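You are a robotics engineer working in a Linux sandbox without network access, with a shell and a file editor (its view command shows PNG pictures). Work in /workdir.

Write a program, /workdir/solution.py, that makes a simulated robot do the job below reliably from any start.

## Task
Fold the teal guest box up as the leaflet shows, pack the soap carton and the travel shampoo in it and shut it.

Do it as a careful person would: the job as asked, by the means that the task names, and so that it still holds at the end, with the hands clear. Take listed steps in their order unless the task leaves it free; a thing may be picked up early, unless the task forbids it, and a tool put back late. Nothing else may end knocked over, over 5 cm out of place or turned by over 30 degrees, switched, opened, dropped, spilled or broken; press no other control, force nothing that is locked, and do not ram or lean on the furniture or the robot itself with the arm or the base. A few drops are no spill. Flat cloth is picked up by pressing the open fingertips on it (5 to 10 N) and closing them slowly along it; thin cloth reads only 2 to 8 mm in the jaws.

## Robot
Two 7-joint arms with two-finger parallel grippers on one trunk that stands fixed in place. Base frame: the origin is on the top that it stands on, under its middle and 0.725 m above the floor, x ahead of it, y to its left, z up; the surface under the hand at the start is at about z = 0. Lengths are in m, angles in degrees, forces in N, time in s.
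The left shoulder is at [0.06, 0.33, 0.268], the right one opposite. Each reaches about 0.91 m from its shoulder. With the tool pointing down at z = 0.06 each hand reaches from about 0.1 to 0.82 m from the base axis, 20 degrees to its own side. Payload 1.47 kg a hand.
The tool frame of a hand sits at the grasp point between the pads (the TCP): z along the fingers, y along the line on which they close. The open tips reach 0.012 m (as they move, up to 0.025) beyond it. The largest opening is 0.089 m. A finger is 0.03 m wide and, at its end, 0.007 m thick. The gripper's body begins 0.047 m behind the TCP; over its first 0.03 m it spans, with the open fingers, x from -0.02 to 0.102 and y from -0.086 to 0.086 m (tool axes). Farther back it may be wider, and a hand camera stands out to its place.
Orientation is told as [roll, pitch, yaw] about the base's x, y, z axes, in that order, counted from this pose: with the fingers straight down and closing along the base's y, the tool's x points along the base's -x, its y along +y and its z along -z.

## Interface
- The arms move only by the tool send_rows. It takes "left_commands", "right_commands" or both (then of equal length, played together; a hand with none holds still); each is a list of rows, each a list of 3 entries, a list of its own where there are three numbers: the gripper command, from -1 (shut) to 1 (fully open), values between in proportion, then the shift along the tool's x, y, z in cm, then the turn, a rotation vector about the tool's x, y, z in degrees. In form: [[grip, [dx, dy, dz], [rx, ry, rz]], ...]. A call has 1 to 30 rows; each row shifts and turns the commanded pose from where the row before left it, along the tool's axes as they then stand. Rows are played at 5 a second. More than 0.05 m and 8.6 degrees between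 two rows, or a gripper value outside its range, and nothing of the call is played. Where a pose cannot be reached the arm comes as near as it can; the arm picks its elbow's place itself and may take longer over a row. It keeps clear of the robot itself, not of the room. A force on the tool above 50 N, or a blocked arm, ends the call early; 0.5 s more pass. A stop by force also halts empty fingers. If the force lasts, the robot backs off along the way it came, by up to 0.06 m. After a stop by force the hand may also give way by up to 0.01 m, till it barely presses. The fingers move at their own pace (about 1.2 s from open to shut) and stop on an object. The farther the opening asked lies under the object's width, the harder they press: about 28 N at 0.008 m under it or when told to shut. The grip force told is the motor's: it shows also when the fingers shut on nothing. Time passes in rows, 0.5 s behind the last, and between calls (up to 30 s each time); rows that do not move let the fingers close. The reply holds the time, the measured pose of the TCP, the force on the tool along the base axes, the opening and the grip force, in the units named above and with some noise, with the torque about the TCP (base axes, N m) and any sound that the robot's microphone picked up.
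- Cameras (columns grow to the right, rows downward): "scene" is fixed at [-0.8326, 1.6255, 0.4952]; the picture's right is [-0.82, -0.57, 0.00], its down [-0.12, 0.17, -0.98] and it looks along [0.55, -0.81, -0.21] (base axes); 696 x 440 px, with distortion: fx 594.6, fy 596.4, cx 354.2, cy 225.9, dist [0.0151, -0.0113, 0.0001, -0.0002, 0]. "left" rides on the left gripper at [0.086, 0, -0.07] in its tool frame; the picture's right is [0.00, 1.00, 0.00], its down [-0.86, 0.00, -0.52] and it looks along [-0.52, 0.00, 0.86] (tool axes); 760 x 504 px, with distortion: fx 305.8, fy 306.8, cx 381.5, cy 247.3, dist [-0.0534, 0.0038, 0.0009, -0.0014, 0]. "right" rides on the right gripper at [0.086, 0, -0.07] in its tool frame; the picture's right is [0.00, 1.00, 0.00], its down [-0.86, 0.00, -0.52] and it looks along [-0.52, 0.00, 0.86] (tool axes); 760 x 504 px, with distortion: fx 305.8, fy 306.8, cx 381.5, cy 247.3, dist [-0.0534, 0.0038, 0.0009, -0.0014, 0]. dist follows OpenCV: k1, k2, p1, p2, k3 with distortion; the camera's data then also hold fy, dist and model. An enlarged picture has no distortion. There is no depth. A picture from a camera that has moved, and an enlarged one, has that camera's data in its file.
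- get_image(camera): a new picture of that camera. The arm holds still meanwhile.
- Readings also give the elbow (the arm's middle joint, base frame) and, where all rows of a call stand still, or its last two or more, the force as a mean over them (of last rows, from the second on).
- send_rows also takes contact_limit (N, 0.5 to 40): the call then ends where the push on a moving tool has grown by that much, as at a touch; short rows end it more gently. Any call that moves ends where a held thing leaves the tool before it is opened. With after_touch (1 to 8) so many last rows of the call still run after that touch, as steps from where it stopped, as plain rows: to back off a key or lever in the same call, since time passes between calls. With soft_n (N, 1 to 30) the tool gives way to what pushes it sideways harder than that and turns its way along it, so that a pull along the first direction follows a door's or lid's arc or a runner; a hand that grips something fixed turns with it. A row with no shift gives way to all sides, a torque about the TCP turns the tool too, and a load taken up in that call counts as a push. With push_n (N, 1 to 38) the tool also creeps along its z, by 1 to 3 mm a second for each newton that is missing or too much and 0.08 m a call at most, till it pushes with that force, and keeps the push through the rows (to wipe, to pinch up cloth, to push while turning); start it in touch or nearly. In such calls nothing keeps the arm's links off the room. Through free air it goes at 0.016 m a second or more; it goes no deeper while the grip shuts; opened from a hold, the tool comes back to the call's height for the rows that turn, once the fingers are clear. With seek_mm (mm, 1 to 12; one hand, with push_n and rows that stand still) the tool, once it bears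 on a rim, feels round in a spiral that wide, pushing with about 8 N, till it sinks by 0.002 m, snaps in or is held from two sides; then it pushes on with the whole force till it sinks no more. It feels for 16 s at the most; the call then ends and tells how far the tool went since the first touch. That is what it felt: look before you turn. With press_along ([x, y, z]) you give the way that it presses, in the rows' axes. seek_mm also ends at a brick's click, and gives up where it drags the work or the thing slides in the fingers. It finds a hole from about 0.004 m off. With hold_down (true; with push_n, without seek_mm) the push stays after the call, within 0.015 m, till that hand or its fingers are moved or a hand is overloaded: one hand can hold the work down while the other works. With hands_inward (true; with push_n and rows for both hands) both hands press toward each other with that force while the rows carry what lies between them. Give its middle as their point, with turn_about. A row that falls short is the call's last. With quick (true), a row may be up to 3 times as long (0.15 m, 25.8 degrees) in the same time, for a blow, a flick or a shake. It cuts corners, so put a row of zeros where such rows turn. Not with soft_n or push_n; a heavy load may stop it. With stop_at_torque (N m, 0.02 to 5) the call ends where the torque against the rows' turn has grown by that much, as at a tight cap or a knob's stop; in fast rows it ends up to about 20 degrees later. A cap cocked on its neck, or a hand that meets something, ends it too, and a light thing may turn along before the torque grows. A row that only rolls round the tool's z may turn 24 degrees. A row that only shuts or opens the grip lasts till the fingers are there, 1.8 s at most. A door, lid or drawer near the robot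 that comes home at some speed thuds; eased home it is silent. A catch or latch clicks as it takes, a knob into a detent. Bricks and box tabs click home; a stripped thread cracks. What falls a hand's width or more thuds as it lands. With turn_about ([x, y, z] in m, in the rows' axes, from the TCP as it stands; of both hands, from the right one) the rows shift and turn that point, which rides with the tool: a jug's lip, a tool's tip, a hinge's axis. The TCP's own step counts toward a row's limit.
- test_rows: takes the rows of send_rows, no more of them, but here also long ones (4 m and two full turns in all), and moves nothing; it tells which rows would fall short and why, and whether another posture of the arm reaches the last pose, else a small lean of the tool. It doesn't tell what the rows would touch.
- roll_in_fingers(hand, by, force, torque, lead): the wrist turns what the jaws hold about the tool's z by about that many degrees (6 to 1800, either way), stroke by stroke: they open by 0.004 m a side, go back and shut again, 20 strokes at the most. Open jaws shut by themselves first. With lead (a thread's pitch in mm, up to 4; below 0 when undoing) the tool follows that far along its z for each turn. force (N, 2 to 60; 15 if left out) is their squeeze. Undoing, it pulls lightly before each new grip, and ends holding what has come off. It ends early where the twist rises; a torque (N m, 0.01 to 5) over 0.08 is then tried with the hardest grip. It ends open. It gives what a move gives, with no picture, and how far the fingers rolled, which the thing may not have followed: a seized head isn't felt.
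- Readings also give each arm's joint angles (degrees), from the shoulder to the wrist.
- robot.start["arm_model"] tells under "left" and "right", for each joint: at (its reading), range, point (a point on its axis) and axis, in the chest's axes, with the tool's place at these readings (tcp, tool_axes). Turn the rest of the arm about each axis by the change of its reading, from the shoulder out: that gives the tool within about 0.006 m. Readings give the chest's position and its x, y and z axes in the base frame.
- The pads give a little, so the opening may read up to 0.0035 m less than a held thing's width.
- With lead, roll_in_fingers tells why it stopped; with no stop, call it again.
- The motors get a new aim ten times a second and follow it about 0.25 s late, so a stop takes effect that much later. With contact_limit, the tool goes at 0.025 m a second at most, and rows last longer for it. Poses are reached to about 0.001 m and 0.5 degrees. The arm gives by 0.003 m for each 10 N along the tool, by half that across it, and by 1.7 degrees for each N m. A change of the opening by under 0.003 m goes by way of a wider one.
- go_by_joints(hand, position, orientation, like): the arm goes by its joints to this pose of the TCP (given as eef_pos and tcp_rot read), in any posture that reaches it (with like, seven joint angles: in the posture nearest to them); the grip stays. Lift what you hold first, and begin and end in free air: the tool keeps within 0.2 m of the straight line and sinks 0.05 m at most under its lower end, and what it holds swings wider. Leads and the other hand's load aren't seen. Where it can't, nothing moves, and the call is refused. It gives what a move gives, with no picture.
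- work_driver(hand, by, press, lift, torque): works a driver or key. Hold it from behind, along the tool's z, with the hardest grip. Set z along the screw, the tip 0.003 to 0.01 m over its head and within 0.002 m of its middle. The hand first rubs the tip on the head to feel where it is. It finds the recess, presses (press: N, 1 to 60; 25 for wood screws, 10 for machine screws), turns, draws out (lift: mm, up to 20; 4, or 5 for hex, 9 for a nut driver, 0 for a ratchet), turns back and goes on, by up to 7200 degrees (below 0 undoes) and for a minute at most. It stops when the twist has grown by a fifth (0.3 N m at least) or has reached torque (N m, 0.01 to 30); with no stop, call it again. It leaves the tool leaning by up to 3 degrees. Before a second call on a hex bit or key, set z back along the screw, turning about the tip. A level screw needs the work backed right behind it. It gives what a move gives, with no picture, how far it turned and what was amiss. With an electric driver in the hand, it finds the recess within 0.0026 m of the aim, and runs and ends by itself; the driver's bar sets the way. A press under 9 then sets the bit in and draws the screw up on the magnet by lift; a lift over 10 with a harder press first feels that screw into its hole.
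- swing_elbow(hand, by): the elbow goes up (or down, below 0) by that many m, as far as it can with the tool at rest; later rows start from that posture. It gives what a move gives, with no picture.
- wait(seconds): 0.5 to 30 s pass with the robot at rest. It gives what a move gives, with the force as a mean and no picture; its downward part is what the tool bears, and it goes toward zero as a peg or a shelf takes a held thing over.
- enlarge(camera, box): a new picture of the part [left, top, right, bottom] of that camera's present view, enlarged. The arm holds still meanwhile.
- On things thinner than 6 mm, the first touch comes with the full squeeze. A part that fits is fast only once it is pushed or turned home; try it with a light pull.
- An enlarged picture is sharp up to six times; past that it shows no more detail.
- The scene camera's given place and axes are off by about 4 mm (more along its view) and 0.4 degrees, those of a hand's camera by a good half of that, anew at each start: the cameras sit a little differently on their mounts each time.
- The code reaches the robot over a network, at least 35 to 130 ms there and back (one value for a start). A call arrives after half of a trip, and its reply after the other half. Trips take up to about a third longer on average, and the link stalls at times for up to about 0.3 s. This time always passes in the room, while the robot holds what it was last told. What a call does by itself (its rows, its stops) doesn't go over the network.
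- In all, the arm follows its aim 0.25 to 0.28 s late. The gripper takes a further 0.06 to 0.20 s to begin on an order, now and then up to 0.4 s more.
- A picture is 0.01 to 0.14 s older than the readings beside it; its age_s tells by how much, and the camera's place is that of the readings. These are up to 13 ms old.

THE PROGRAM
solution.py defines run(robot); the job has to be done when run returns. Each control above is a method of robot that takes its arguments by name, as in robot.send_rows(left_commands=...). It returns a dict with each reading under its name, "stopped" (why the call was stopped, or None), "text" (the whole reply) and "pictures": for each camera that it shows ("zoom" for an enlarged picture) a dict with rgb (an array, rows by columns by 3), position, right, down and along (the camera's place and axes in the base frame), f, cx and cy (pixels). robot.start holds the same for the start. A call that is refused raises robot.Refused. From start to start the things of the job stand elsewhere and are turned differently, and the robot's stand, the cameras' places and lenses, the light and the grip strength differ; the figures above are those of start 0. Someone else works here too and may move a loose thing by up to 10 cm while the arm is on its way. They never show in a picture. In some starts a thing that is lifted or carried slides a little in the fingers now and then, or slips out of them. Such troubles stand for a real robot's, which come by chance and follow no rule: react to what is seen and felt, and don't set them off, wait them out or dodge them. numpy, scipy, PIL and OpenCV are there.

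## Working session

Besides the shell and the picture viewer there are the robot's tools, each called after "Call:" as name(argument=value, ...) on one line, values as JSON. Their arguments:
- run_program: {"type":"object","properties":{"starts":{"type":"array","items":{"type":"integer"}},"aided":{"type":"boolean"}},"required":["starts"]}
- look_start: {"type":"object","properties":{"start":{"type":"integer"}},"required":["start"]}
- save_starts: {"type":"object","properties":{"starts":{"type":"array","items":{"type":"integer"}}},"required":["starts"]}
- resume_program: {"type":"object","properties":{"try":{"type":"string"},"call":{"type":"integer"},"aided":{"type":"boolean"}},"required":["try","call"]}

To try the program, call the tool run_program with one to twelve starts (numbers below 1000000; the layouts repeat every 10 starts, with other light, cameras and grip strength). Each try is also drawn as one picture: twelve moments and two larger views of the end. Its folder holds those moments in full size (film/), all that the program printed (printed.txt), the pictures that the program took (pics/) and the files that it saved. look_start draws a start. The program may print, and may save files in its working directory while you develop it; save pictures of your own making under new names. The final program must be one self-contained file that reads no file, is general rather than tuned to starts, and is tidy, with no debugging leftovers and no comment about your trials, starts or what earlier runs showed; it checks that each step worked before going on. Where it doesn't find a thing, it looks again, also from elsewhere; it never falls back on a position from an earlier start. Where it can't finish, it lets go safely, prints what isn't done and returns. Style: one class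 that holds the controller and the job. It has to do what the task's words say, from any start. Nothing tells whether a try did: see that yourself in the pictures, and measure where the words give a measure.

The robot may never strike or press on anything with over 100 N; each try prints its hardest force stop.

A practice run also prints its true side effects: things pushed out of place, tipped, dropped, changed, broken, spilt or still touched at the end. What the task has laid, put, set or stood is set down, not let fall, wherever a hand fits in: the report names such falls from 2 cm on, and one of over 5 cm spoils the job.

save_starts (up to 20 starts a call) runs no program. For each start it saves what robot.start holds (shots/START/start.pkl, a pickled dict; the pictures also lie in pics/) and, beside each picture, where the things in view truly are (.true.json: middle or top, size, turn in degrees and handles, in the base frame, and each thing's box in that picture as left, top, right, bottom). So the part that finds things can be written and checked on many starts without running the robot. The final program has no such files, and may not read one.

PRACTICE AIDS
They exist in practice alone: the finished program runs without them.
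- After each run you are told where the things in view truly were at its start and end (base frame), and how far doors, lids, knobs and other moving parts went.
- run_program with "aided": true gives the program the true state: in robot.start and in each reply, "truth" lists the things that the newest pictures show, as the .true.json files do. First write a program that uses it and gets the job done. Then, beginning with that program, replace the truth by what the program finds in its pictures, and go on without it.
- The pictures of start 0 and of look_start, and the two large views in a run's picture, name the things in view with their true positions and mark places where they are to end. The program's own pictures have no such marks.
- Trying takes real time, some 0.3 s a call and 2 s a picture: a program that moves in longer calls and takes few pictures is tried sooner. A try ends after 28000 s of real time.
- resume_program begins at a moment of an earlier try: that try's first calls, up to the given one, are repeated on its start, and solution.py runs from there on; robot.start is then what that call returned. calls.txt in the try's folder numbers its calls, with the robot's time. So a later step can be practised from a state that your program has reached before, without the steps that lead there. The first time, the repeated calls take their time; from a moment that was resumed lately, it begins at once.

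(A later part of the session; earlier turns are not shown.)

```bash
cd /workdir/dev; cat src/00_head.py src/10_arms.py
```

```text
"""Folds the teal guest box from its flat blank, packs soap and shampoo, and shuts it.

World lengths are in metres. Places on the box are in millimetres in the box's own frame:
u to its right, v towards the lid, z up, from the middle of its floor.
"""
from collections import namedtuple

import cv2
import numpy as np
from scipy.optimize import least_squares
from scipy.spatial.transform import Rotation

HANDS = ("left", "right")
SIDE = {"left": 1, "right": -1}
OTHER = {"left": "right", "right": "left"}
X, Y, Z = np.eye(3)
OPEN = 0.089
FINGER = 0.03               # a finger's width
ROW_TIME = 0.2
FRONT_LIMIT = 0.37          # the blank stays behind this x: the leaflet or the table's edge is there
DRAG_FOLLOWS = 0.68         # the share of a dragging stroke that the blank follows
PRELOAD = 0.0025
FLAT_WORK, FRONT_WORK, BOX_WORK = 0.19, 0.26, 0.29      # x of the box's middle at three stages of the job
# Card springs back: how far each kind of flap is creased, and the angles between which it has to rest then.
CREASES = {"front": (166, 80, 100), "front ear": (168, 80, 100), "back ear": (161, 83, 100),
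           "inner": (97, 40, 70), "wing": (166, 84, 105)}
HELD = 10                   # the lid leans this far from upright while its wings are creased
AJAR = 57                   # the lid leans this far from upright while its tuck flap is bent in
ITEMS = {"soap": (0.082, 0.052, 0.024), "shampoo": (0.103, 0.042, 0.022)}
ELBOW_ROOM = 0.425          # the elbows stay this near the middle: a wall may stand beside an arm
MOST_SWING = 44             # the arm does not keep its elbow swung farther than this
HAND_OUTLINE = np.array([(x, side * y, z) for side in (1, 0, -1) for x, y, z in (
    (0.015, 0.055, 0.012), (-0.015, 0.055, 0.012), (0.02, 0.086, -0.05), (-0.02, 0.086, -0.05), (0.11, 0.025, -0.08),
    (-0.058, 0.022, -0.1), (0.03, 0.03, -0.2), (-0.03, 0.03, -0.2))])
POLE = (np.array([0.0, 0.0, 0.1]), np.array([-0.1, 0.0, 0.7]))

# A hand's state: the point midway between the fingertips, the tool's axes, and the opening.
Pose = namedtuple("Pose", "tip axes gap")


# A panel of the flat blank: what it hangs on, a point of that crease, the way out from it, its outline.
Panel = namedtuple("Panel", "parent crease out outline")
CARD = 1.9
HALF_U, HALF_V, WALL, EAR = 90.6, 58.3, 58.3, 54.5


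def draw_blank():
    def both_sides(half):
        return half + [(-u, v) for u, v in half[::-1]]

    notch = [(10.5 * np.cos(a), -117 + 10.5 * np.sin(a)) for a in (1.3, 0.8, 0.4, 0.0)]
    corner = [(58 + 20 * np.cos(a), 264 + 20 * np.sin(a)) for a in np.linspace(0, np.pi / 2, 5)]
    blank = {
        "floor": Panel(None, (0, 0), (0, 1), both_sides([(90.6, -58.3), (90.6, 58.3)])),
        "front": Panel("floor", (0, -58.3), (0, -1), both_sides(notch + [(88.5, -117), (88.5, -58.3)])),
        "back": Panel("floor", (0, 58.3), (0, 1), both_sides([(88.5, 58.3), (88.5, 116.3)])),
        "lid": Panel("back", (0, 116.3), (0, 1), both_sides([(82.5, 116.3), (82.5, 231)])),
        "tuck": Panel("lid", (0, 231), (0, 1), both_sides([(78, 231)] + corner)),
    }
    ear = [(88.5, 60.5), (138, 61), (143, 65), (143, 98.5), (118, 112.5), (88.5, 114.5)]
    wing = [(82.5, 119.5), (92, 121), (101, 126), (110, 134), (122, 151), (132, 168), (132, 209), (82.5, 227)]
    for side in (1, -1):
        for name, parent, crease, outline in (
                ("front ear", "front", (88.5, -82), [(u, -v) for u, v in ear]),
                ("back ear", "back", (88.5, 82), ear),
                ("outer", "floor", (90.6, 0), [(90.6, -59.5), (148.9, -59.5), (148.9, 59.5), (90.6, 59.5)]),
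                ("rim", ("outer", side), (148.9, 0), [(148.9, -59.5), (153.6, -56), (153.6, 56), (148.9, 59.5)]),
                ("inner", ("rim", side), (153.6, 0), [(153.6, -56), (210.5, -53), (210.5, 53), (153.6, 56)]),
                ("wing", "lid", (82.5, 185), wing)):
            blank[name, side] = Panel(parent, (side * crease[0], crease[1]), (side, 0),
                                      [(side * u, v) for u, v in outline][::side])
    return {name: Panel(p.parent, np.r_[p.crease, CARD / 2], np.r_[p.out, 0.0],
                        np.c_[p.outline, np.full(len(p.outline), CARD / 2)]) for name, p in blank.items()}


BLANK = draw_blank()


class Failed(Exception):
    """A step did not work and may be tried again."""


class GiveUp(Exception):
    """A step did not work, even when tried again."""


def turn(axis, degrees):
    axis = np.asarray(axis, float)
    return Rotation.from_rotvec(axis / np.linalg.norm(axis) * np.radians(degrees)).as_matrix()


def unit(vector):
    return np.asarray(vector, float) / np.linalg.norm(vector)


def heading(vector):
    return np.degrees(np.arctan2(vector[1], vector[0]))


def wrap(degrees):
    return (degrees + 180.0) % 360.0 - 180.0


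def cosd(degrees):
    return np.cos(np.radians(degrees))


def sind(degrees):
    return np.sin(np.radians(degrees))


def tool(camera, fingers=-Z):
    """Tool axes with the fingers pointing along `fingers` and the camera on the side `camera`."""
    z = unit(fingers)
    x = unit(camera - z * np.dot(camera, z))
    return np.column_stack([x, np.cross(z, x), z])


def finger_length(gap):
    """How far the fingertips reach beyond the TCP; they swing forward as they shut."""
    return np.sqrt(0.0546 ** 2 - (gap / 2 - 0.0089) ** 2) - 0.0293


def tcp_of(pose):
    return pose.tip - pose.axes[:, 2] * finger_length(pose.gap)


def lifted(pose, height):
    return pose._replace(tip=pose.tip + Z * height)


def drawn_back(pose, distance):
    return pose._replace(tip=pose.tip - pose.axes[:, 2] * distance)


def stand_off(normal):
    """How far (mm) the axis of shut fingers is from a card that they touch; `normal` is in the tool's x, y."""
    x, y = np.abs(normal)
    return CARD / 2 + max(15 * x + 4 * y, 6 * x + 12.5 * y)


def kind(name):
    return name if isinstance(name, str) else name[0]


def springs_back_to(degrees):
    return 0.6 * (degrees - 12)


class Job:
    def __init__(self, robot):
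        self.robot = robot
        self.reply = robot.start
        self.arm_model = robot.start["arm_model"]
        self.chest = np.array(robot.start["chest position"])
        self.aim = {hand: self.measured(hand) for hand in HANDS}
        self.room = {hand: max(ELBOW_ROOM, SIDE[hand] * self.aim[hand].tip[1]) for hand in HANDS}
        self.work_y = 0.025 * np.sign(self.room["left"] - self.room["right"])
        for hand in HANDS:
            self.room[hand] += max(0.0, self.crowding(hand, self.joints(hand))[0])
        self.centre, self.axes = None, None
        self.folds = dict.fromkeys(BLANK, 0.0)
        self.items, self.no_good = {}, []
        self.dbg_init()  #dbg

    # ------------------------------------------------------------------ readings

    def measured(self, hand, gap=None):
        gap = self.width(hand) if gap is None else gap
        axes = Rotation.from_euler("xyz", self.reply[hand + "_tcp_rot"], degrees=True).as_matrix() @ tool(-X)
        return Pose(np.array(self.reply[hand + "_eef_pos"]) + axes[:, 2] * finger_length(gap), axes, gap)

    def width(self, hand):
        return float(np.clip(self.reply[hand + "_gripper_width"], 0.0, OPEN))

    def force(self, hand):
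        return np.array(self.reply[hand + "_ft_force"])

    def joints(self, hand):
        return np.array(self.reply[hand + "_joint angles"], float)

    def resync(self, hand):
        """After a touch the commanded pose is known only roughly, till the next move by joints."""
        self.aim[hand] = self.measured(hand, self.aim[hand].gap)

    # ------------------------------------------------------------------ the arms' postures

    def shoulder(self, hand):
        return self.chest + self.arm_model[hand]["point"][0]

    def chain(self, hand, joints):
        """TCP, tool axes, and a point and the direction of each joint's axis."""
        model = self.arm_model[hand]
        own_axes = np.array(model["axis"]) / np.linalg.norm(model["axis"], axis=1)[:, None]
        steps = Rotation.from_rotvec(own_axes * np.radians(joints - np.array(model["at"]))[:, None]).as_matrix()
        frame, origin, points, axes = np.eye(3), self.chest, [], []
        for point, axis, step in zip(np.array(model["point"]), own_axes, steps):
            points.append(origin + frame @ point)
            axes.append(frame @ axis)
            origin, frame = origin + frame @ (point - step @ point), frame @ step
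        return origin + frame @ model["tcp"], frame @ np.array(model["tool_axes"]).T, np.array(points), np.array(axes)

    def crowding(self, hand, joints):
        """By how much (m) the arm reaches towards a wall, the camera pole or a joint's end."""
        tcp, _, points, axes = self.chain(hand, joints)
        room = max(self.room[hand], SIDE[hand] * tcp[1])
        across = abs(axes[3][1])
        elbow = SIDE[hand] * points[3][1] + 0.1 * across + 0.05 * np.sqrt(1.0 - min(across, 1.0) ** 2)
        upper_arm = SIDE[hand] * (0.25 * points[1][1] + 0.75 * points[2][1]) + 0.05
        limbs = np.array([points[2], points[3], (points[3] + points[4]) / 2, points[4]]) - POLE[0]
        along = unit(POLE[1] - POLE[0])
        from_pole = np.linalg.norm(limbs - np.outer(limbs @ along, along), axis=1)
        low, high = np.array(self.arm_model[hand]["range"]).T
        ends = (np.maximum(low - joints, joints - high) + 4.0) * 0.002
        behind = -0.1 - 0.8 * max(points[3][2] - 0.35, 0.0) - points[3][0]
        line = unit(points[5] - points[1])
        sideways = unit(np.cross(Z, line)) @ unit(np.cross(np.cross(line, points[3] - points[1]), line))
        swung = 0.3 * (abs(sideways) - sind(MOST_SWING))
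        folded = 0.205 - np.linalg.norm((points[6] - points[0])[:2])
        twisted = 0.0003 * (abs(joints[2]) - 90)
        return np.r_[elbow - room, upper_arm - room, behind, swung, [0.11, 0.14, 0.09, 0.09] - from_pole, folded, twisted, ends]

    def solve(self, hand, joints, pose, steps, aside=None):
        """The posture at `pose` that takes the least motion, or has the elbow `aside` m out of the arm's plane."""
        for _ in range(steps):
            tcp, frame, points, axes = self.chain(hand, joints)
            error = np.r_[tcp_of(pose) - tcp, Rotation.from_matrix(pose.axes @ frame.T).as_rotvec()]
            jacobian = np.vstack([np.cross(axes, tcp - points).T, axes.T])
            if aside is not None:
                inward = SIDE[hand] * unit(np.cross(points[5] - points[1], Z))
                error = np.r_[error, aside - inward @ (points[3] - points[1])]
                jacobian = np.vstack([jacobian, np.cross(axes, points[3] - points) @ inward * (np.arange(7) < 3)])
            step = np.degrees(jacobian.T @ np.linalg.solve(jacobian @ jacobian.T + 1e-5 * np.eye(len(error)), error))
            joints = joints + step * min(1.0, 25 / np.abs(step).max(initial=1e-9))
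        return joints

    def worst_crowding(self, hand, joints, poses):
        """The most that the arm is crowded as rows lead it through the poses."""
        worst = -1.0
        for pose in poses:
            joints = self.solve(hand, joints, pose, 2)
            worst = max(worst, self.crowding(hand, joints).max())
        missed = np.linalg.norm(self.chain(hand, joints)[0] - tcp_of(poses[-1]))
        return worst if missed < 0.003 else worst + 1.0

    def wrist_angle(self, hand, pose):
        """The camera's bearing from the arm's own plane; the wrist cannot turn through 180 degrees."""
        upright = Rotation.align_vectors([-Z], [pose.axes[:, 2]])[0].as_matrix() @ pose.axes
        return wrap(heading(upright[:, 0]) - heading(pose.tip - self.shoulder(hand)))

    def best_posture(self, hand, poses):
        """The crowding, and an elbow-up posture at the first pose swung as far as all the poses need."""
        bearing = -SIDE[hand] * heading(poses[0].tip - self.shoulder(hand))
        seed = np.array([bearing, -10.0, 0.0, 140.0, 0.0, 50.0, SIDE[hand] * self.wrist_angle(hand, poses[0])])
        upright, found = self.solve(hand, seed, poses[0], 10, 0.0), []
        for offsets in ((0.0, 0.03, 0.06, 0.09, 0.12, 0.15, 0.18), (-0.04, -0.08, -0.12)):
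            joints = upright
            for aside in offsets:
                joints = self.solve(hand, joints, poses[0], 6, aside)
                if abs(joints[2]) > 90:
                    joints = joints * [1, -1, 1, 1, 1, 1, 1] + [180, 0, 180, 0, 0, 0, 0]
                joints[::2] = wrap(joints[::2])
                found.append((self.worst_crowding(hand, joints, poses), joints))
                if found[-1][0] < -0.005:
                    return found[-1]
        return min(found, key=lambda option: option[0])

    # ------------------------------------------------------------------ moving

    @staticmethod
    def row(last, pose):
        shift = 100 * last.axes.T @ (tcp_of(pose) - tcp_of(last))
        twist = Rotation.from_matrix(last.axes.T @ pose.axes).as_rotvec(degrees=True)
        return [float(np.clip(2 * pose.gap / OPEN - 1, -1, 1)), shift.tolist(), twist.tolist()]

    def play(self, paths, **options):
        """Plays {hand: [Pose, ...]}, a row for each pose. Returns why it stopped, or None."""
        count = max(len(path) for path in paths.values())
        paths = {hand: list(path) + [path[-1]] * (count - len(path)) for hand, path in paths.items()}
        for first in range(0, count, 30):
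            commands = {}
            for hand, path in paths.items():
                poses = [self.aim[hand]] + path[first:first + 30]
                commands[hand + "_commands"] = [self.row(*pair) for pair in zip(poses, poses[1:])]
                self.aim[hand] = poses[-1]
            self.reply = self.robot.send_rows(**commands, **options)
            self.dbg_row(paths, options)  #dbg
            if self.reply["stopped"] or "push_n" in options:
                for hand in paths:
                    self.resync(hand)
            if self.reply["stopped"]:
                return self.reply["stopped"]
        return None

    @staticmethod
    def line(start, goals, speed=0.2, spin=40.0):
        """Rows along straight lines from `start` through the poses `goals`."""
        path = []
        for goal in goals:
            twist = Rotation.from_matrix(start.axes.T @ goal.axes).as_rotvec()
            angle = np.linalg.norm(twist)
            length = np.linalg.norm(goal.tip - start.tip)
            swing = length + 0.025 * angle + abs(finger_length(goal.gap) - finger_length(start.gap))
            time = max(length / speed, swing / 0.24, np.degrees(angle) / spin, abs(goal.gap - start.gap) / 0.07)
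            count = max(1, int(np.ceil(time / ROW_TIME - 1e-6)))
            for share in np.arange(1, count + 1) / count:
                path.append(Pose(start.tip + (goal.tip - start.tip) * share,
                                 start.axes @ Rotation.from_rotvec(twist * share).as_matrix(),
                                 start.gap + (goal.gap - start.gap) * share))
            start = goal
        return path

    def move(self, hand, *goals, speed=0.2, spin=40.0, **options):
        return self.play({hand: self.line(self.aim[hand], goals, speed, spin)}, **options)

    def shifted(self, hand, by):
        return self.aim[hand]._replace(tip=self.aim[hand].tip + by)

    def set_gap(self, hand, gap):
        """Opens or shuts the fingers with their tips staying at their height."""
        goal = self.aim[hand]._replace(gap=gap)
        return self.play({hand: self.line(self.aim[hand], [goal]) + [goal] * 2})

    def rise(self, hand, height):
        """Lifts the fingertips straight up to at least `height`."""
        if self.aim[hand].tip[2] < height - 0.002:
            self.move(hand, self.shifted(hand, Z * (height - self.aim[hand].tip[2])))
        self.true_up(hand)

    def true_up(self, hand):
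        """In free air: takes out what touches and rows that fell short have left of an error."""
        aim, now = self.aim[hand], self.measured(hand, self.aim[hand].gap)
        twist = Rotation.from_matrix(aim.axes.T @ now.axes).magnitude()
        if np.linalg.norm(aim.tip - now.tip) + 0.05 * twist > 0.0018:
            self.by_joints(hand, aim, self.joints(hand))

    def level_path(self, hand, goal):
        """Rows to `goal` that pass round the arm's own base and turn the wrist the way it can go."""
        start, shoulder = self.aim[hand], self.shoulder(hand)
        wrist = [self.wrist_angle(hand, pose) for pose in (start, goal)]
        bearing = [heading(pose.tip - shoulder) for pose in (start, goal)]
        reach = [np.linalg.norm((pose.tip - shoulder)[:2]) for pose in (start, goal)]
        yaw = wrist[1] - wrist[0] + bearing[1] - bearing[0]
        lean = Rotation.from_matrix(start.axes.T @ turn(Z, -yaw) @ goal.axes).as_rotvec()
        stages = []
        for share in np.linspace(0, 1, 2 + int(max(abs(yaw), 3 * abs(bearing[1] - bearing[0])) / 40))[1:]:
            tip = start.tip + (goal.tip - start.tip) * share
            outward = (tip - shoulder) * [1, 1, 0]
            tip = tip + unit(outward) * max(0.0, min(0.26, *reach) - np.linalg.norm(outward))
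            axes = turn(Z, yaw * share) @ start.axes @ Rotation.from_rotvec(lean * share).as_matrix()
            stages.append(Pose(tip, axes, goal.gap))
        return self.line(start._replace(gap=goal.gap), stages)

    def by_joints(self, hand, pose, posture):
        """Goes to the pose in the posture nearest to `posture`. False if the arm finds no way."""
        orientation = Rotation.from_matrix(pose.axes @ tool(-X).T).as_euler("xyz", degrees=True)
        try:
            self.reply = self.robot.go_by_joints(hand=hand, position=tcp_of(pose).tolist(),
                                                 orientation=orientation.tolist(), like=posture.tolist())
        except self.robot.Refused:
            self.log('   <refused', hand, pose.tip, str(__import__('sys').exc_info()[1])[:200])  #dbg
            return False
        self.aim[hand] = pose
        self.dbg_row({hand: [pose]}, {"joints": posture.round()})  #dbg
        return True

    def joint_route(self, hand, across, posture):
        """Stations on or above the rows `across`, with postures, between which the arm sags and swings out least."""
        routes, now = [], self.joints(hand)
        allowed = max(0.0, *(self.crowding(hand, joints).max() for joints in (now, posture)))
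        for count, anew in ((1, False), (2, False), (2, True), (3, False), (3, True), (5, False), (5, True)):
            stations = [lifted(across[max(len(across) * k // count - 1, 0)], 0.01) for k in range(1, count)]
            postures = [self.best_posture(hand, [station])[1] if anew else
                        self.solve(hand, now + (posture - now) * (k + 1) / count, station, 6)
                        for k, station in enumerate(stations)] + [posture]
            passed = [first + share * (second - first) for first, second in zip([now] + postures, postures)
                      for share in (0.25, 0.5, 0.75, 1.0)]
            lowest = min(self.chain(hand, joints)[0][2] for joints in passed)
            sag = min(tcp_of(self.aim[hand])[2], tcp_of(across[-1])[2]) - lowest
            trouble = max(sag - 0.008, max(self.crowding(hand, joints).max() for joints in passed) - allowed - 0.006)
            routes.append((max(trouble, 0.0) + 0.001 * count, sag, list(zip(stations + across[-1:], postures))))
            if trouble < 0.002:
                break
        self.log('   <route', hand, [round(float(route[0]), 3) for route in routes])  #dbg
        return min(routes, key=lambda route: route[0])[1:]

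    def travel(self, hand, goal, height, then=()):
        """Up to `height`, across, and down to `goal`, in a posture that also suits the poses `then`."""
        self.rise(hand, height)
        above = goal._replace(tip=np.r_[goal.tip[:2], max(height, goal.tip[2])])
        across = self.level_path(hand, above)
        down = self.line(above, [goal]) if above.tip[2] > goal.tip[2] else []
        last = then[-1] if then else goal
        ahead = down + self.line(goal, [*then, last._replace(tip=np.r_[last.tip[:2], max(height, 0.1, last.tip[2])])])
        if self.worst_crowding(hand, self.joints(hand), across + ahead) < 0.002:
            stopped = self.play({hand: across + down})
        else:
            if abs(self.aim[hand].gap - goal.gap) > 0.001:
                self.play({hand: self.line(self.aim[hand], [self.aim[hand]._replace(gap=goal.gap)])})
            posture = self.best_posture(hand, [above] + ahead)[1]
            sag, route = self.joint_route(hand, across, posture)
            if sag > 0.02 and height < 0.15:
                return self.travel(hand, goal, height + max(sag, 0.04), then)
            arrived = [self.by_joints(hand, *station) for station in route][-1]
            if not arrived:
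                detour = Pose(np.array([0.29, SIDE[hand] * 0.3, max(0.2, height)]), tool(X), goal.gap)
                self.by_joints(hand, detour, self.best_posture(hand, [detour])[1])
                if not self.by_joints(hand, above, posture):
                    raise Failed(f"the {hand} arm finds no way")
            stopped = self.reply["stopped"] or (self.play({hand: down}) if down else None)
        if stopped or np.linalg.norm(self.measured(hand, goal.gap).tip - goal.tip) > 0.006:
            self.resync(hand)
            raise Failed(f"the {hand} arm did not get where it was sent")

    def reachable(self, hand, pose):
        """Asks the robot whether some posture of the arm reaches the pose."""
        text = self.robot.test_rows(**{hand + "_commands": [self.row(self.aim[hand], pose)]})["text"]
        self.log('   <test', hand, pose.tip.round(3), text[:260])  #dbg
        return "fall short" not in text or "another posture" in text

    def park(self, hand, y=0.25):
        side = SIDE[hand]
        camera = side * Y if y < 0.3 else X
        self.travel(hand, Pose(np.array([0.29, side * y, 0.12]), tool(camera), self.aim[hand].gap), 0.1)

    def touch_down(self, hand, floor=-0.003, speed=0.015):
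        """Lowers the hand gently till it touches, but no lower than `floor`. True at a touch."""
        last = self.aim[hand]
        stopped = self.move(hand, self.shifted(hand, Z * (floor - last.tip[2])), speed=speed, contact_limit=3)
        self.aim[hand] = last._replace(tip=np.r_[last.tip[:2], self.aim[hand].tip[2]])
        return bool(stopped)

    def press_against(self, hand, direction, most, force=6.0):
        """Steps along the table till an edge pushes back with `force`. False if none does within `most`."""
        gone, table = 0.0, self.measured(hand).tip[2]
        while gone < most:
            bearing, risen = max(self.force(hand)[2], 0.0), self.measured(hand).tip[2] - table
            missing = force + np.dot(self.force(hand), direction) + 0.5 * bearing
            if missing < 0 and risen < 0.0006:
                return True
            step = np.clip(missing * 0.0004, 0.0006 * (missing > 0), 0.0025)
            sink = min(risen, 0.001) if risen >= 0.0006 else -0.0003 * max(bearing - 3.5, 0.0)
            self.play({hand: [self.shifted(hand, direction * step - Z * sink)] * 3})
            gone += max(step, 0.001)
        return missing < 2

    def hold_down(self, hand, point, axes, force=18, height=0.09):
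        """Pins the card to the table with shut fingers; the push stays till the hand is moved."""
        self.travel(hand, Pose(point + Z * 0.008, axes, 0.0), height)
        self.touch_down(hand)
        for _ in range(3):
            if not self.play({hand: [self.aim[hand]] * 5}, push_n=force, hold_down=True):
                break

    def ease(self, hand, points):
        """How far (m) points lie inside the part of the table where an upright hand works easily."""
        points = np.asarray(points)[..., :2]
        own, other = (np.linalg.norm(points - self.shoulder(h)[:2], axis=-1) for h in (hand, OTHER[hand]))
        nearest = 0.25 if self.room[hand] < 0.55 else 0.22
        return np.minimum.reduce([own - nearest, 0.6 - own, other - 0.22, np.linalg.norm(points, axis=-1) - 0.14,
                                  points[..., 0] - 0.11, 0.33 - points[..., 0]])

    def body_clearance(self, pose):
        """How far (m) a hand stays from the arms' bases and the camera pole."""
        outline = tcp_of(pose) + HAND_OUTLINE @ pose.axes.T
        bases = [np.linalg.norm((outline - self.shoulder(hand))[:, :2], axis=1).min() - 0.065 for hand in HANDS]
        return min(*bases, np.linalg.norm(outline[:, :2] - [0.015, 0.0], axis=1).min() - 0.05)

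    def make_room(self, hand, *points):
        """Parks the other hand if it is near the way of this one to the points."""
        side, other = SIDE[hand], self.aim[OTHER[hand]].tip
        farthest = max(-side * point[1] for point in points)
        if other[0] > 0.1 and -side * other[1] < min(farthest + 0.17, 0.34):
            self.park(OTHER[hand], 0.25 if farthest < 0.08 else 0.345)
```

```bash
cd /workdir/dev; cat src/20_card.py src/30_look.py src/40_flat.py
```

```text
    # ------------------------------------------------------------------ the box's shape

    def at(self, u, v, z=0.0):
        return self.centre + self.axes @ np.array([u, v, z]) / 1000

    def set_frame(self, centre, yaw):
        self.centre, self.axes = np.array([centre[0], centre[1], 0.0]), turn(Z, yaw)

    def placements(self, folds):
        """For each panel, the turn and the shift that take it from the flat blank to its folded place."""
        placed = {None: (np.eye(3), np.zeros(3))}
        for name, panel in BLANK.items():
            frame, origin = placed[panel.parent]
            step = turn(np.cross(panel.out, Z), folds[name])
            placed[name] = frame @ step, origin + frame @ (panel.crease - step @ panel.crease)
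        return placed

    def corners(self):
        """All corners of all panels, in metres from the box's middle along its own axes."""
        placed = self.placements(self.folds)
        return np.vstack([panel.outline @ placed[name][0].T + placed[name][1] for name, panel in BLANK.items()]) / 1000

    def swung(self, pose, name, degrees):
        """A pose carried along by a panel as it folds on by `degrees`."""
        frame, origin = self.placements(self.folds)[BLANK[name].parent]
        pivot = self.at(*(frame @ BLANK[name].crease + origin))
        step = turn(self.axes @ frame @ np.cross(BLANK[name].out, Z), degrees)
        return Pose(pivot + step @ (pose.tip - pivot), step @ pose.axes, pose.gap)

    def on_panel(self, name, point, axes=np.eye(3), folds=None):
        """A pose given on the flat blank, where its panel takes it; `folds` overrides some angles."""
        frame, origin = self.placements({**self.folds, **(folds or {})})[name]
        return Pose(self.at(*(frame @ point + origin)), self.axes @ frame @ axes, 0.0)

    def lies_flat(self, name):
        return name is None or (self.folds[name] < 5 and self.lies_flat(BLANK[name].parent))

    def on_flat_card(self, points):
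        """Whether each point lies well inside the big panels that are flat on the table."""
        u, v, _ = (1000 * (points - self.centre) @ self.axes).T
        nearest = -90 if self.lies_flat("front") else -35
        inside = (abs(u) < 65) & (v > nearest) & (v < 255)
        for side in (1, -1):
            if self.lies_flat(("inner", side)):
                inside |= (side * u > 0) & (side * u < 185) & (abs(v) < 35)
        return inside

    def flat_spots(self):
        spots = np.array([self.at(u, v, CARD) for u in range(-180, 181, 20) for v in range(-85, 251, 15)])
        return spots[self.on_flat_card(spots)]

    # ------------------------------------------------------------------ looking

    def check_box(self, hand):
        """Looks at the box just before touching it, and gives the step up if it has been moved."""
        before = [self.at(u, v) for u in (-150, 150) for v in (-100, 100)]
        self.look(hand)
        after = [self.at(u, v) for u in (-150, 150) for v in (-100, 100)]
        if np.linalg.norm(np.subtract(after, before), axis=1).max() > 0.015:
            raise Failed("the box is not where it was")

    def check_item(self, hand, name):
        centre, yaw = self.items[name]
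        self.look(hand)
        turned = wrap(2 * (self.items[name][1] - yaw)) / 2
        self.items[name] = self.items[name][0], yaw + turned
        if np.linalg.norm(self.items[name][0] - centre) > 0.025 or abs(turned) > 15:
            raise Failed(f"the {name} is not where it was")

    def overview(self, hand):
        pose = Pose(np.array([0.31, self.centre[1], 0.25]), tool(X), OPEN)
        self.make_room(hand, pose.tip)
        self.travel(hand, pose, 0.25)
        self.look(hand)

    def survey(self):
        for place, camera in (((0.3, 0.16, 0.24), lambda side: X), ((0.29, 0.14, 0.21), lambda side: side * Y)):
            for hand in sorted(HANDS, key=lambda hand: SIDE[hand] * self.aim[hand].tip[1]):
                pose = Pose(np.array(place) * [1, SIDE[hand], 1], tool(camera(SIDE[hand])), OPEN)
                self.travel(hand, pose, self.aim[hand].tip[2])
            for hand in HANDS:
                self.look(hand)
        for hand in HANDS:
            if self.room[hand] > 0.6:
                self.travel(hand, Pose(np.array([0.29, SIDE[hand] * 0.48, 0.26]), tool(X), OPEN), 0.26)
                self.look(hand)

    # ------------------------------------------------------------------ creasing the flat blank

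    def drag(self, shift):
        """One stroke with open fingertips pressed on the blank, which follows them only part of the way."""
        spots, plans = self.flat_spots(), []
        for share in (1.0, 0.7, 0.4):
            stroke = share * unit(shift) * min(np.linalg.norm(shift) / DRAG_FOLLOWS, 0.17)
            for hand in HANDS:
                axes = tool(SIDE[hand] * Y + X)
                stays_on = np.all([self.on_flat_card(spots + slip * stroke + across * axes[:, 1])
                                   for slip in (0, 1 - DRAG_FOLLOWS) for across in (-0.04, 0.04)], axis=0)
                ease = np.minimum(self.ease(hand, spots), self.ease(hand, spots + stroke))
                off_middle = np.linalg.norm(spots - self.at(0, 50), axis=1)
                merit = np.minimum(ease, 0.01) + 0.02 * share - 0.03 * off_middle + stays_on
                plans.append((merit.max(), hand, Pose(spots[merit.argmax()] + Z * 0.01, axes, OPEN), stroke))
        _, hand, start, stroke = max(plans, key=lambda plan: plan[0])
        self.make_room(hand, start.tip, start.tip + stroke)
        self.travel(hand, lifted(start, 0.09), 0.08, then=[start, start._replace(tip=start.tip + stroke)])
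        self.check_box(hand)
        self.move(hand, start)
        self.touch_down(hand)
        self.move(hand, self.shifted(hand, -Z * 0.005), self.shifted(hand, stroke - Z * 0.005), speed=0.025)
        self.centre = self.centre + DRAG_FOLLOWS * stroke
        self.rise(hand, 0.1)
        self.look(hand)

    def crease(self, name):
        """A point under the crease of a flap that lies on the table, the way out, and the flap's length."""
        panel = BLANK[name]
        out = self.axes @ panel.out
        beside_notch = (-20 if out[1] > 0 else 20) * (name == "front")
        return (self.at(panel.crease[0] + beside_notch, panel.crease[1]), out,
                np.max((panel.outline - panel.crease) @ panel.out) / 1000)

    def levering_spots(self, name):
        """The hand that levers a flap up, where it starts, and the spots in line where the other may hold."""
        crease, out, length = self.crease(name)
        hand = "left" if out[1] > 0 else "right"
        return hand, crease + out * (length + FINGER / 2 + 0.006), crease - np.outer([0.15, 0.11, 0.07], out)

    def first_handle(self):
        """The flap that is easiest to raise as a handle, and the shift of the blank that this needs, if any."""
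        steps = np.arange(-0.4, 0.401, 0.01)
        shifts = np.array([(x, y, 0.0) for x in steps for y in steps])
        lengths, plans = np.linalg.norm(shifts, axis=1), []
        front = self.centre[0] + (self.corners() @ self.axes.T)[:, 0].max()
        for name in ("front", ("back ear", 1), ("back ear", -1)):
            if name == "front" and abs(wrap(heading(self.axes[:, 0]) - 90)) > 75:
                continue
            hand, start, held = self.levering_spots(name)
            ease = np.minimum.reduce([self.ease(hand, start + shifts), self.ease(hand, self.crease(name)[0] + shifts),
                                      self.ease(OTHER[hand], held[-1] + shifts),
                                      max(FRONT_LIMIT, front) - front - shifts[:, 0] + 0.01])
            merit = np.minimum(ease, 0.02) - 0.06 * lengths + 0.02 * (name == "front")
            near_enough = ease[lengths.argmin()] > min(ease[merit.argmax()] - 0.015, -0.003)
            plans.append((merit.max(), name, None if near_enough else shifts[merit.argmax()]))
        return max(plans, key=lambda plan: plan[0])[1:]

    def holding_spot(self, name):
        hand, _, held = self.levering_spots(name)
        held = held[self.on_flat_card(held)]
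        return held[np.minimum(self.ease(OTHER[hand], held), 0.0).argmax()]

    def pusher_poses(self, name, places):
        """The pushing hand with its fingertips' inner edge at each (reach from the crease, height)."""
        crease, out, _ = self.crease(name)
        hand, start, _ = self.levering_spots(name)
        along = np.cross(Z, out)
        away = along * np.sign(np.dot(along, start - self.shoulder(hand)))
        upright = turn(np.cross(Z, away), np.clip(-400 * self.ease(hand, start), 0, 12)) @ tool(out)
        holder, poses = np.dot(crease - self.holding_spot(name), out), []
        for reach, height in places:
            most = 28 if reach >= 0 else min(28, max(0, heading([-reach, height]) - 4))
            axes = turn(along, np.clip((0.13 - holder - reach - FINGER / 2) / 0.0017, 0, most)) @ upright
            poses.append(Pose(crease + out * reach + Z * height + axes[:, 0] * FINGER / 2, axes, 0.0))
        return poses

    def pushing_path(self, name, angle):
        """Where the pusher starts, and its way under a lifted flap and over with it to `angle`."""
        length = self.crease(name)[2]
        radius, half = length - 0.02, CARD / 2000
        angles = np.linspace(90, angle, 2 + int((angle - 90) / 10))
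        poses = self.pusher_poses(name, [(length + 0.006, 0.006), (length * cosd(35), 0.012),
                                         (length * cosd(62), length * sind(62) - 0.009)]
                                  + [(radius * cosd(a) + half * sind(a), radius * sind(a) + half * (1 - cosd(a)))
                                     for a in angles])
        if name == "front":
            aside = SIDE[self.levering_spots(name)[0]] * 0.098 * self.axes[:, 0]
            poses[4:] = [pose._replace(tip=pose.tip + aside) for pose in poses[4:]]
        return poses[0], poses[1:]

    def lever(self, hand, name):
        """Presses the fingertips against a flat flap's cut edge and swings it up by friction."""
        _, out, length = self.crease(name)
        self.touch_down(hand, floor=-0.002)
        if self.press_against(hand, -out, 0.022):
            radius = length - PRELOAD
            arc = self.pusher_poses(name, [(radius * cosd(a), radius * sind(a)) for a in np.r_[0:20:1.5, 20:65:3]])
            offset = self.aim[hand].tip - arc[0].tip
            self.play({hand: [pose._replace(tip=pose.tip + offset) for pose in arc[1:]]})
            self.move(hand, *self.pusher_poses(name, [(length * 0.8, length), (length + 0.01, length * 0.7)]), speed=0.1)
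        self.rise(hand, 0.03)

    def fold_flap(self, name, angle):
        """Shut fingers lift a flap off the table, get under it and push it over; the other hand holds the blank."""
        hand, start, _ = self.levering_spots(name)
        holder, length = OTHER[hand], self.crease(name)[2]
        outside, over = self.pushing_path(name, angle)
        self.make_room(hand, start)
        self.travel(hand, lifted(outside, 0.07), 0.07, then=[outside, *over])
        self.check_box(hand)
        outside, over = self.pushing_path(name, angle)
        if np.linalg.norm(self.aim[holder].tip - self.holding_spot(name)) > 0.01:
            self.hold_down(holder, self.holding_spot(name), tool(SIDE[holder] * Y))
        self.move(hand, outside)
        if self.folds[name] < 12:
            self.lever(hand, name)
            self.move(hand, outside, speed=0.1)
        if not self.move(hand, *over, over[-1], over[-1], speed=0.05):
            self.peek('pushed', holder)  #dbg
            self.move(hand, *over[-2:1:-1], speed=0.08)
        self.move(hand, *self.pusher_poses(name, [(length * 0.8, length * 0.8)]), lifted(outside, 0.07), speed=0.12)
        self.true_up(hand)
        self.folds[name] = springs_back_to(angle)
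        self.look(hand)

    def crease_till_it_stays(self, name, fold):
        """Creases a flap with `fold(name, angle)`, a little farther each time, till it rests high enough."""
        angle, least, most = CREASES[kind(name)]

        def once():
            nonlocal angle
            fold(name, angle)
            if least - 20 < self.folds[name] < least:
                angle = min(angle + (least + 4 - self.folds[name]) / 0.6, 178)

        self.repeat(once, lambda: self.folds[name] >= least, f"the {kind(name)} flap does not stay up", tries=5)

    def pinch(self, hand, pose, then=(), gap=0.05):
        """Comes down along the fingers over a standing flap and shuts on it."""
        above = Pose(pose.tip - pose.axes[:, 2] * 0.06, pose.axes, gap)
        self.travel(hand, above, max(0.08, above.tip[2]), then=[pose, *then])
        self.check_box(hand)
        self.move(hand, pose._replace(gap=gap), speed=0.1)
        self.grip_card(hand)

    def grip_card(self, hand):
        self.set_gap(hand, 0.0)
        if self.width(hand) < 0.0008:
            raise Failed("the fingers missed the card")
        if self.force(hand)[2] > 3:
            self.move(hand, self.shifted(hand, min(self.force(hand)[2] * 0.0003, 0.005) * Z))

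    def let_go(self, hand, gap=0.035, flap=None):
        """Opens and draws back. An upright `flap` is first led back towards its resting angle."""
        if flap:
            self.move(hand, self.swung(self.aim[hand], flap, self.resting_lean(flap)), spin=25)
        self.set_gap(hand, gap)
        self.move(hand, self.shifted(hand, -self.aim[hand].axes[:, 2] * 0.06), speed=0.12)

    def resting_lean(self, name):
        return np.clip(self.folds[name] - 90, -25, 0)

    def carried_poses(self, grasp, centre, yaw):
        """The hand's poses that slide the blank to a new place, keeping it behind the table's front."""
        corners, swing = self.corners(), wrap(yaw - heading(self.axes[:, 0]))
        tip, axes = self.axes.T @ (grasp.tip - self.centre), self.axes.T @ grasp.axes
        options = []
        for by in (swing, swing - 360 * np.sign(swing)):
            end = centre + turn(Z, yaw) @ tip
            poses = []
            for share in np.linspace(0, 1, 3 + int(abs(by) / 10))[1:]:
                frame = turn(Z, yaw - by * (1 - share))
                middle = (1 - share) * self.at(0, 70) + share * (centre + turn(Z, yaw) @ Y * 0.07)
                place = middle + frame @ (tip - Y * 0.07)
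                place[0] -= max(0.0, place[0] + ((corners - tip) @ frame.T)[:, 0].max() - FRONT_LIMIT) * (share < 1)
                poses.append(Pose(place + Z * 0.001, frame @ axes, 0.0))
            options.append(poses[:-1] + [poses[-1]._replace(tip=end + Z * 0.001)])
        return options

    def handle_grasps(self, name):
        if name == "front":
            places, along = [self.at(u, -HALF_V, 29) for u in (-55, 0, 55)], self.axes[:, 0]
        else:
            places, along = [self.at(name[1] * 88.5, 85, 25)], self.axes[:, 1]
        return [(hand, Pose(place, tool(camera), 0.0)) for hand in HANDS for place in places for camera in (along, -along)]

    def carry(self, name, x):
        """Takes a raised flap in the fingers and slides the blank by it to `x`, the lid towards the robot."""
        centre, plans = np.array([x, self.work_y, 0.0]), []
        for hand in HANDS:
            self.rise(hand, 0.08)
        for hand, grasp in self.handle_grasps(name):
            for poses in self.carried_poses(grasp, centre, 90):
                poses = [self.swung(grasp, name, self.resting_lean(name)), grasp] + poses
                merit = self.ease(hand, [pose.tip for pose in poses]).min()
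                if merit > -0.05 and len(poses) < 26:
                    merit = min(merit, -self.best_posture(hand, poses)[0])
                else:
                    merit -= 1
                plans.append((min(merit, 0.01) - 0.0003 * len(poses), hand, poses))
        merit, hand, poses = max(plans, key=lambda plan: plan[0])
        self.log('   <carry', hand, merit, len(poses))  #dbg
        self.make_room(hand, *[pose.tip for pose in poses])
        self.pinch(hand, poses[0], poses[1:], gap=0.06)
        raised = self.aim[hand].tip[2] - poses[0].tip[2]
        self.move(hand, *[lifted(pose, raised) for pose in poses[1:]], lifted(poses[-1], raised - 0.001), speed=0.08, spin=25)
        self.set_frame(centre, 90)
        self.let_go(hand, 0.05, name if name == "front" else None)
        self.look(hand)

    def stands_at(self, x, within=0.012):
        return (np.linalg.norm(self.centre[:2] - [x, self.work_y]) < within
                and abs(wrap(heading(self.axes[:, 0]) - 90)) < 300 * within)

    def raise_a_handle(self):
        """One step towards a creased front wall: drag the blank, raise a flap, or turn the blank by one."""
        for ear in (("back ear", 1), ("back ear", -1)):
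            if self.folds[ear] > 40 and self.folds["front"] < 12 and not self.stands_at(FLAT_WORK, 0.025):
                return self.carry(ear, FLAT_WORK)
        name, shift = self.first_handle()
        if shift is not None and not self.stands_at(FLAT_WORK, 0.025):
            return self.drag(shift)
        if name == "front" or self.stands_at(FLAT_WORK, 0.025):
            return self.crease_till_it_stays("front", self.fold_flap)
        self.fold_flap(name, 108)

    def crease_front_wall(self):
        self.repeat(self.raise_a_handle, lambda: self.folds["front"] >= CREASES["front"][1],
                    "the front wall could not be raised", tries=12)

    def bring_to(self, x):
        self.repeat(lambda: self.carry("front", x), lambda: self.stands_at(x), "the blank could not be slid into place")

    def front_grasp(self, side):
        return Pose(self.at(side * 60, -HALF_V, 29), tool(side * self.axes[:, 0]), 0.0)

    def sweep_front_ear(self, name, angle):
        """One hand holds the front wall upright while the other creases its ear right round against it."""
        side, poses = name[1], []
        hand, holder = HANDS[side < 0], HANDS[side > 0]
        upright, lean = self.front_grasp(-side), self.resting_lean("front")
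        self.make_room(holder, upright.tip)
        self.pinch(holder, self.swung(upright, "front", lean), [upright])
        self.move(holder, self.swung(self.aim[holder], "front", -lean), spin=25)
        for reached in np.linspace(min(self.folds[name], 70) - 15, angle, 16):
            along, normal = np.array([cosd(reached), sind(reached)]), np.array([sind(reached), -cosd(reached)])
            u, v = np.array([88.5, -HALF_V]) + 27 * along + stand_off(normal) * normal
            poses.append(Pose(self.at(side * u, v, 20), tool(side * self.axes[:, 0]), 0.0))
        back = [pose for pose in poses[-2::-1] if np.dot(pose.tip - self.at(side * 112, 0), side * self.axes[:, 0]) < 0]
        back.append(Pose(self.at(side * 128, -38, 20), poses[0].axes, 0.0))
        self.travel(hand, poses[0], 0.08, then=poses + back)
        self.move(hand, *poses[1:], speed=0.06)
        self.peek('swept', hand)  #dbg
        self.move(hand, *back, speed=0.06)
        self.rise(hand, 0.08)
        self.folds[name] = springs_back_to(angle)
        if self.folds["front ear", -side] > 60:
            self.move(holder, self.shifted(holder, X * (BOX_WORK - self.centre[0])), speed=0.06)
            self.centre[0] = BOX_WORK
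        self.let_go(holder, 0.04, "front")
        self.look(holder)

    def crease_front_ears(self):
        self.bring_to(FRONT_WORK)
        for side in (1, -1):
            self.crease_till_it_stays(("front ear", side), self.sweep_front_ear)

    def inner_grasp(self, side, reach, angle, gap=0.0):
        """A pinch on an upright inner wall whose foot lies `reach` from the floor's edge, `angle` above the table."""
        tilt = turn(self.axes[:, 1], -side * self.tilt * (gap == 0 and angle < 12))  #dbg
        foot = self.at(side * (HALF_U + reach * cosd(angle)), 0, CARD / 2 + reach * sind(angle))
        return Pose(foot + tilt @ Z * 0.014, tilt @ tool(-self.axes[:, 1]), gap)

    def move_both(self, stations, speed):
        return self.play({hand: self.line(self.aim[hand], [self.inner_grasp(SIDE[hand], *station) for station in stations], speed)
                          for hand in HANDS})

    def crease_rims(self):
        """Both hands pinch the inner walls and push them together, which folds the narrow rims, then lift the outer walls."""
        for hand in HANDS:
            self.rise(hand, 0.09)
        for hand in HANDS:
            grasps = [self.inner_grasp(SIDE[hand], *station) for station in ((72, 0, OPEN), (63, 0), (58, 46))]
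            self.travel(hand, lifted(grasps[0], 0.075), 0.09, then=grasps)
        self.check_box(hand)
        self.move_both([(72, 0, OPEN)], 0.1)
        self.move_both([(63, 0, 0.04)] + [(63, 0, 0.00001)] * 3, 0.05)
        self.peek('pinched', hand)  #dbg
        if min(self.width(hand) for hand in HANDS) < 0.0008:
            raise Failed("the fingers missed an inner wall")
        self.move_both([(62.5, 6)], 0.02)
        for reach in np.linspace(60.5, 63 - self.push, 5):  #dbg
            self.move_both([(reach, 8)], 0.005); self.peek('pushed', hand)  #dbg
        self.move_both([(58.5, 12), (58, 24), (58, 36), (58, 47), (58, 47), (58, 47), (58, 33), (59, 20)], 0.04)
        self.peek('lifted', hand)  #dbg
        self.move_both([(59, 20, 0.045)] * 3, 0.05)
        self.play({hand: self.line(self.aim[hand], [lifted(self.aim[hand], 0.065)], 0.1) for hand in HANDS})
        for side in (1, -1):
            self.folds.update({("outer", side): 16.0, ("rim", side): 78.0, ("inner", side): 8.0})
        self.look("left")
        self.look("right")

    def crease_side_flaps(self):
        for side in (1, -1):
            for flap in ("back ear", "inner"):
                self.bring_to(BOX_WORK)
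                self.crease_till_it_stays((flap, side), self.fold_flap)
        self.crease_rims()
```

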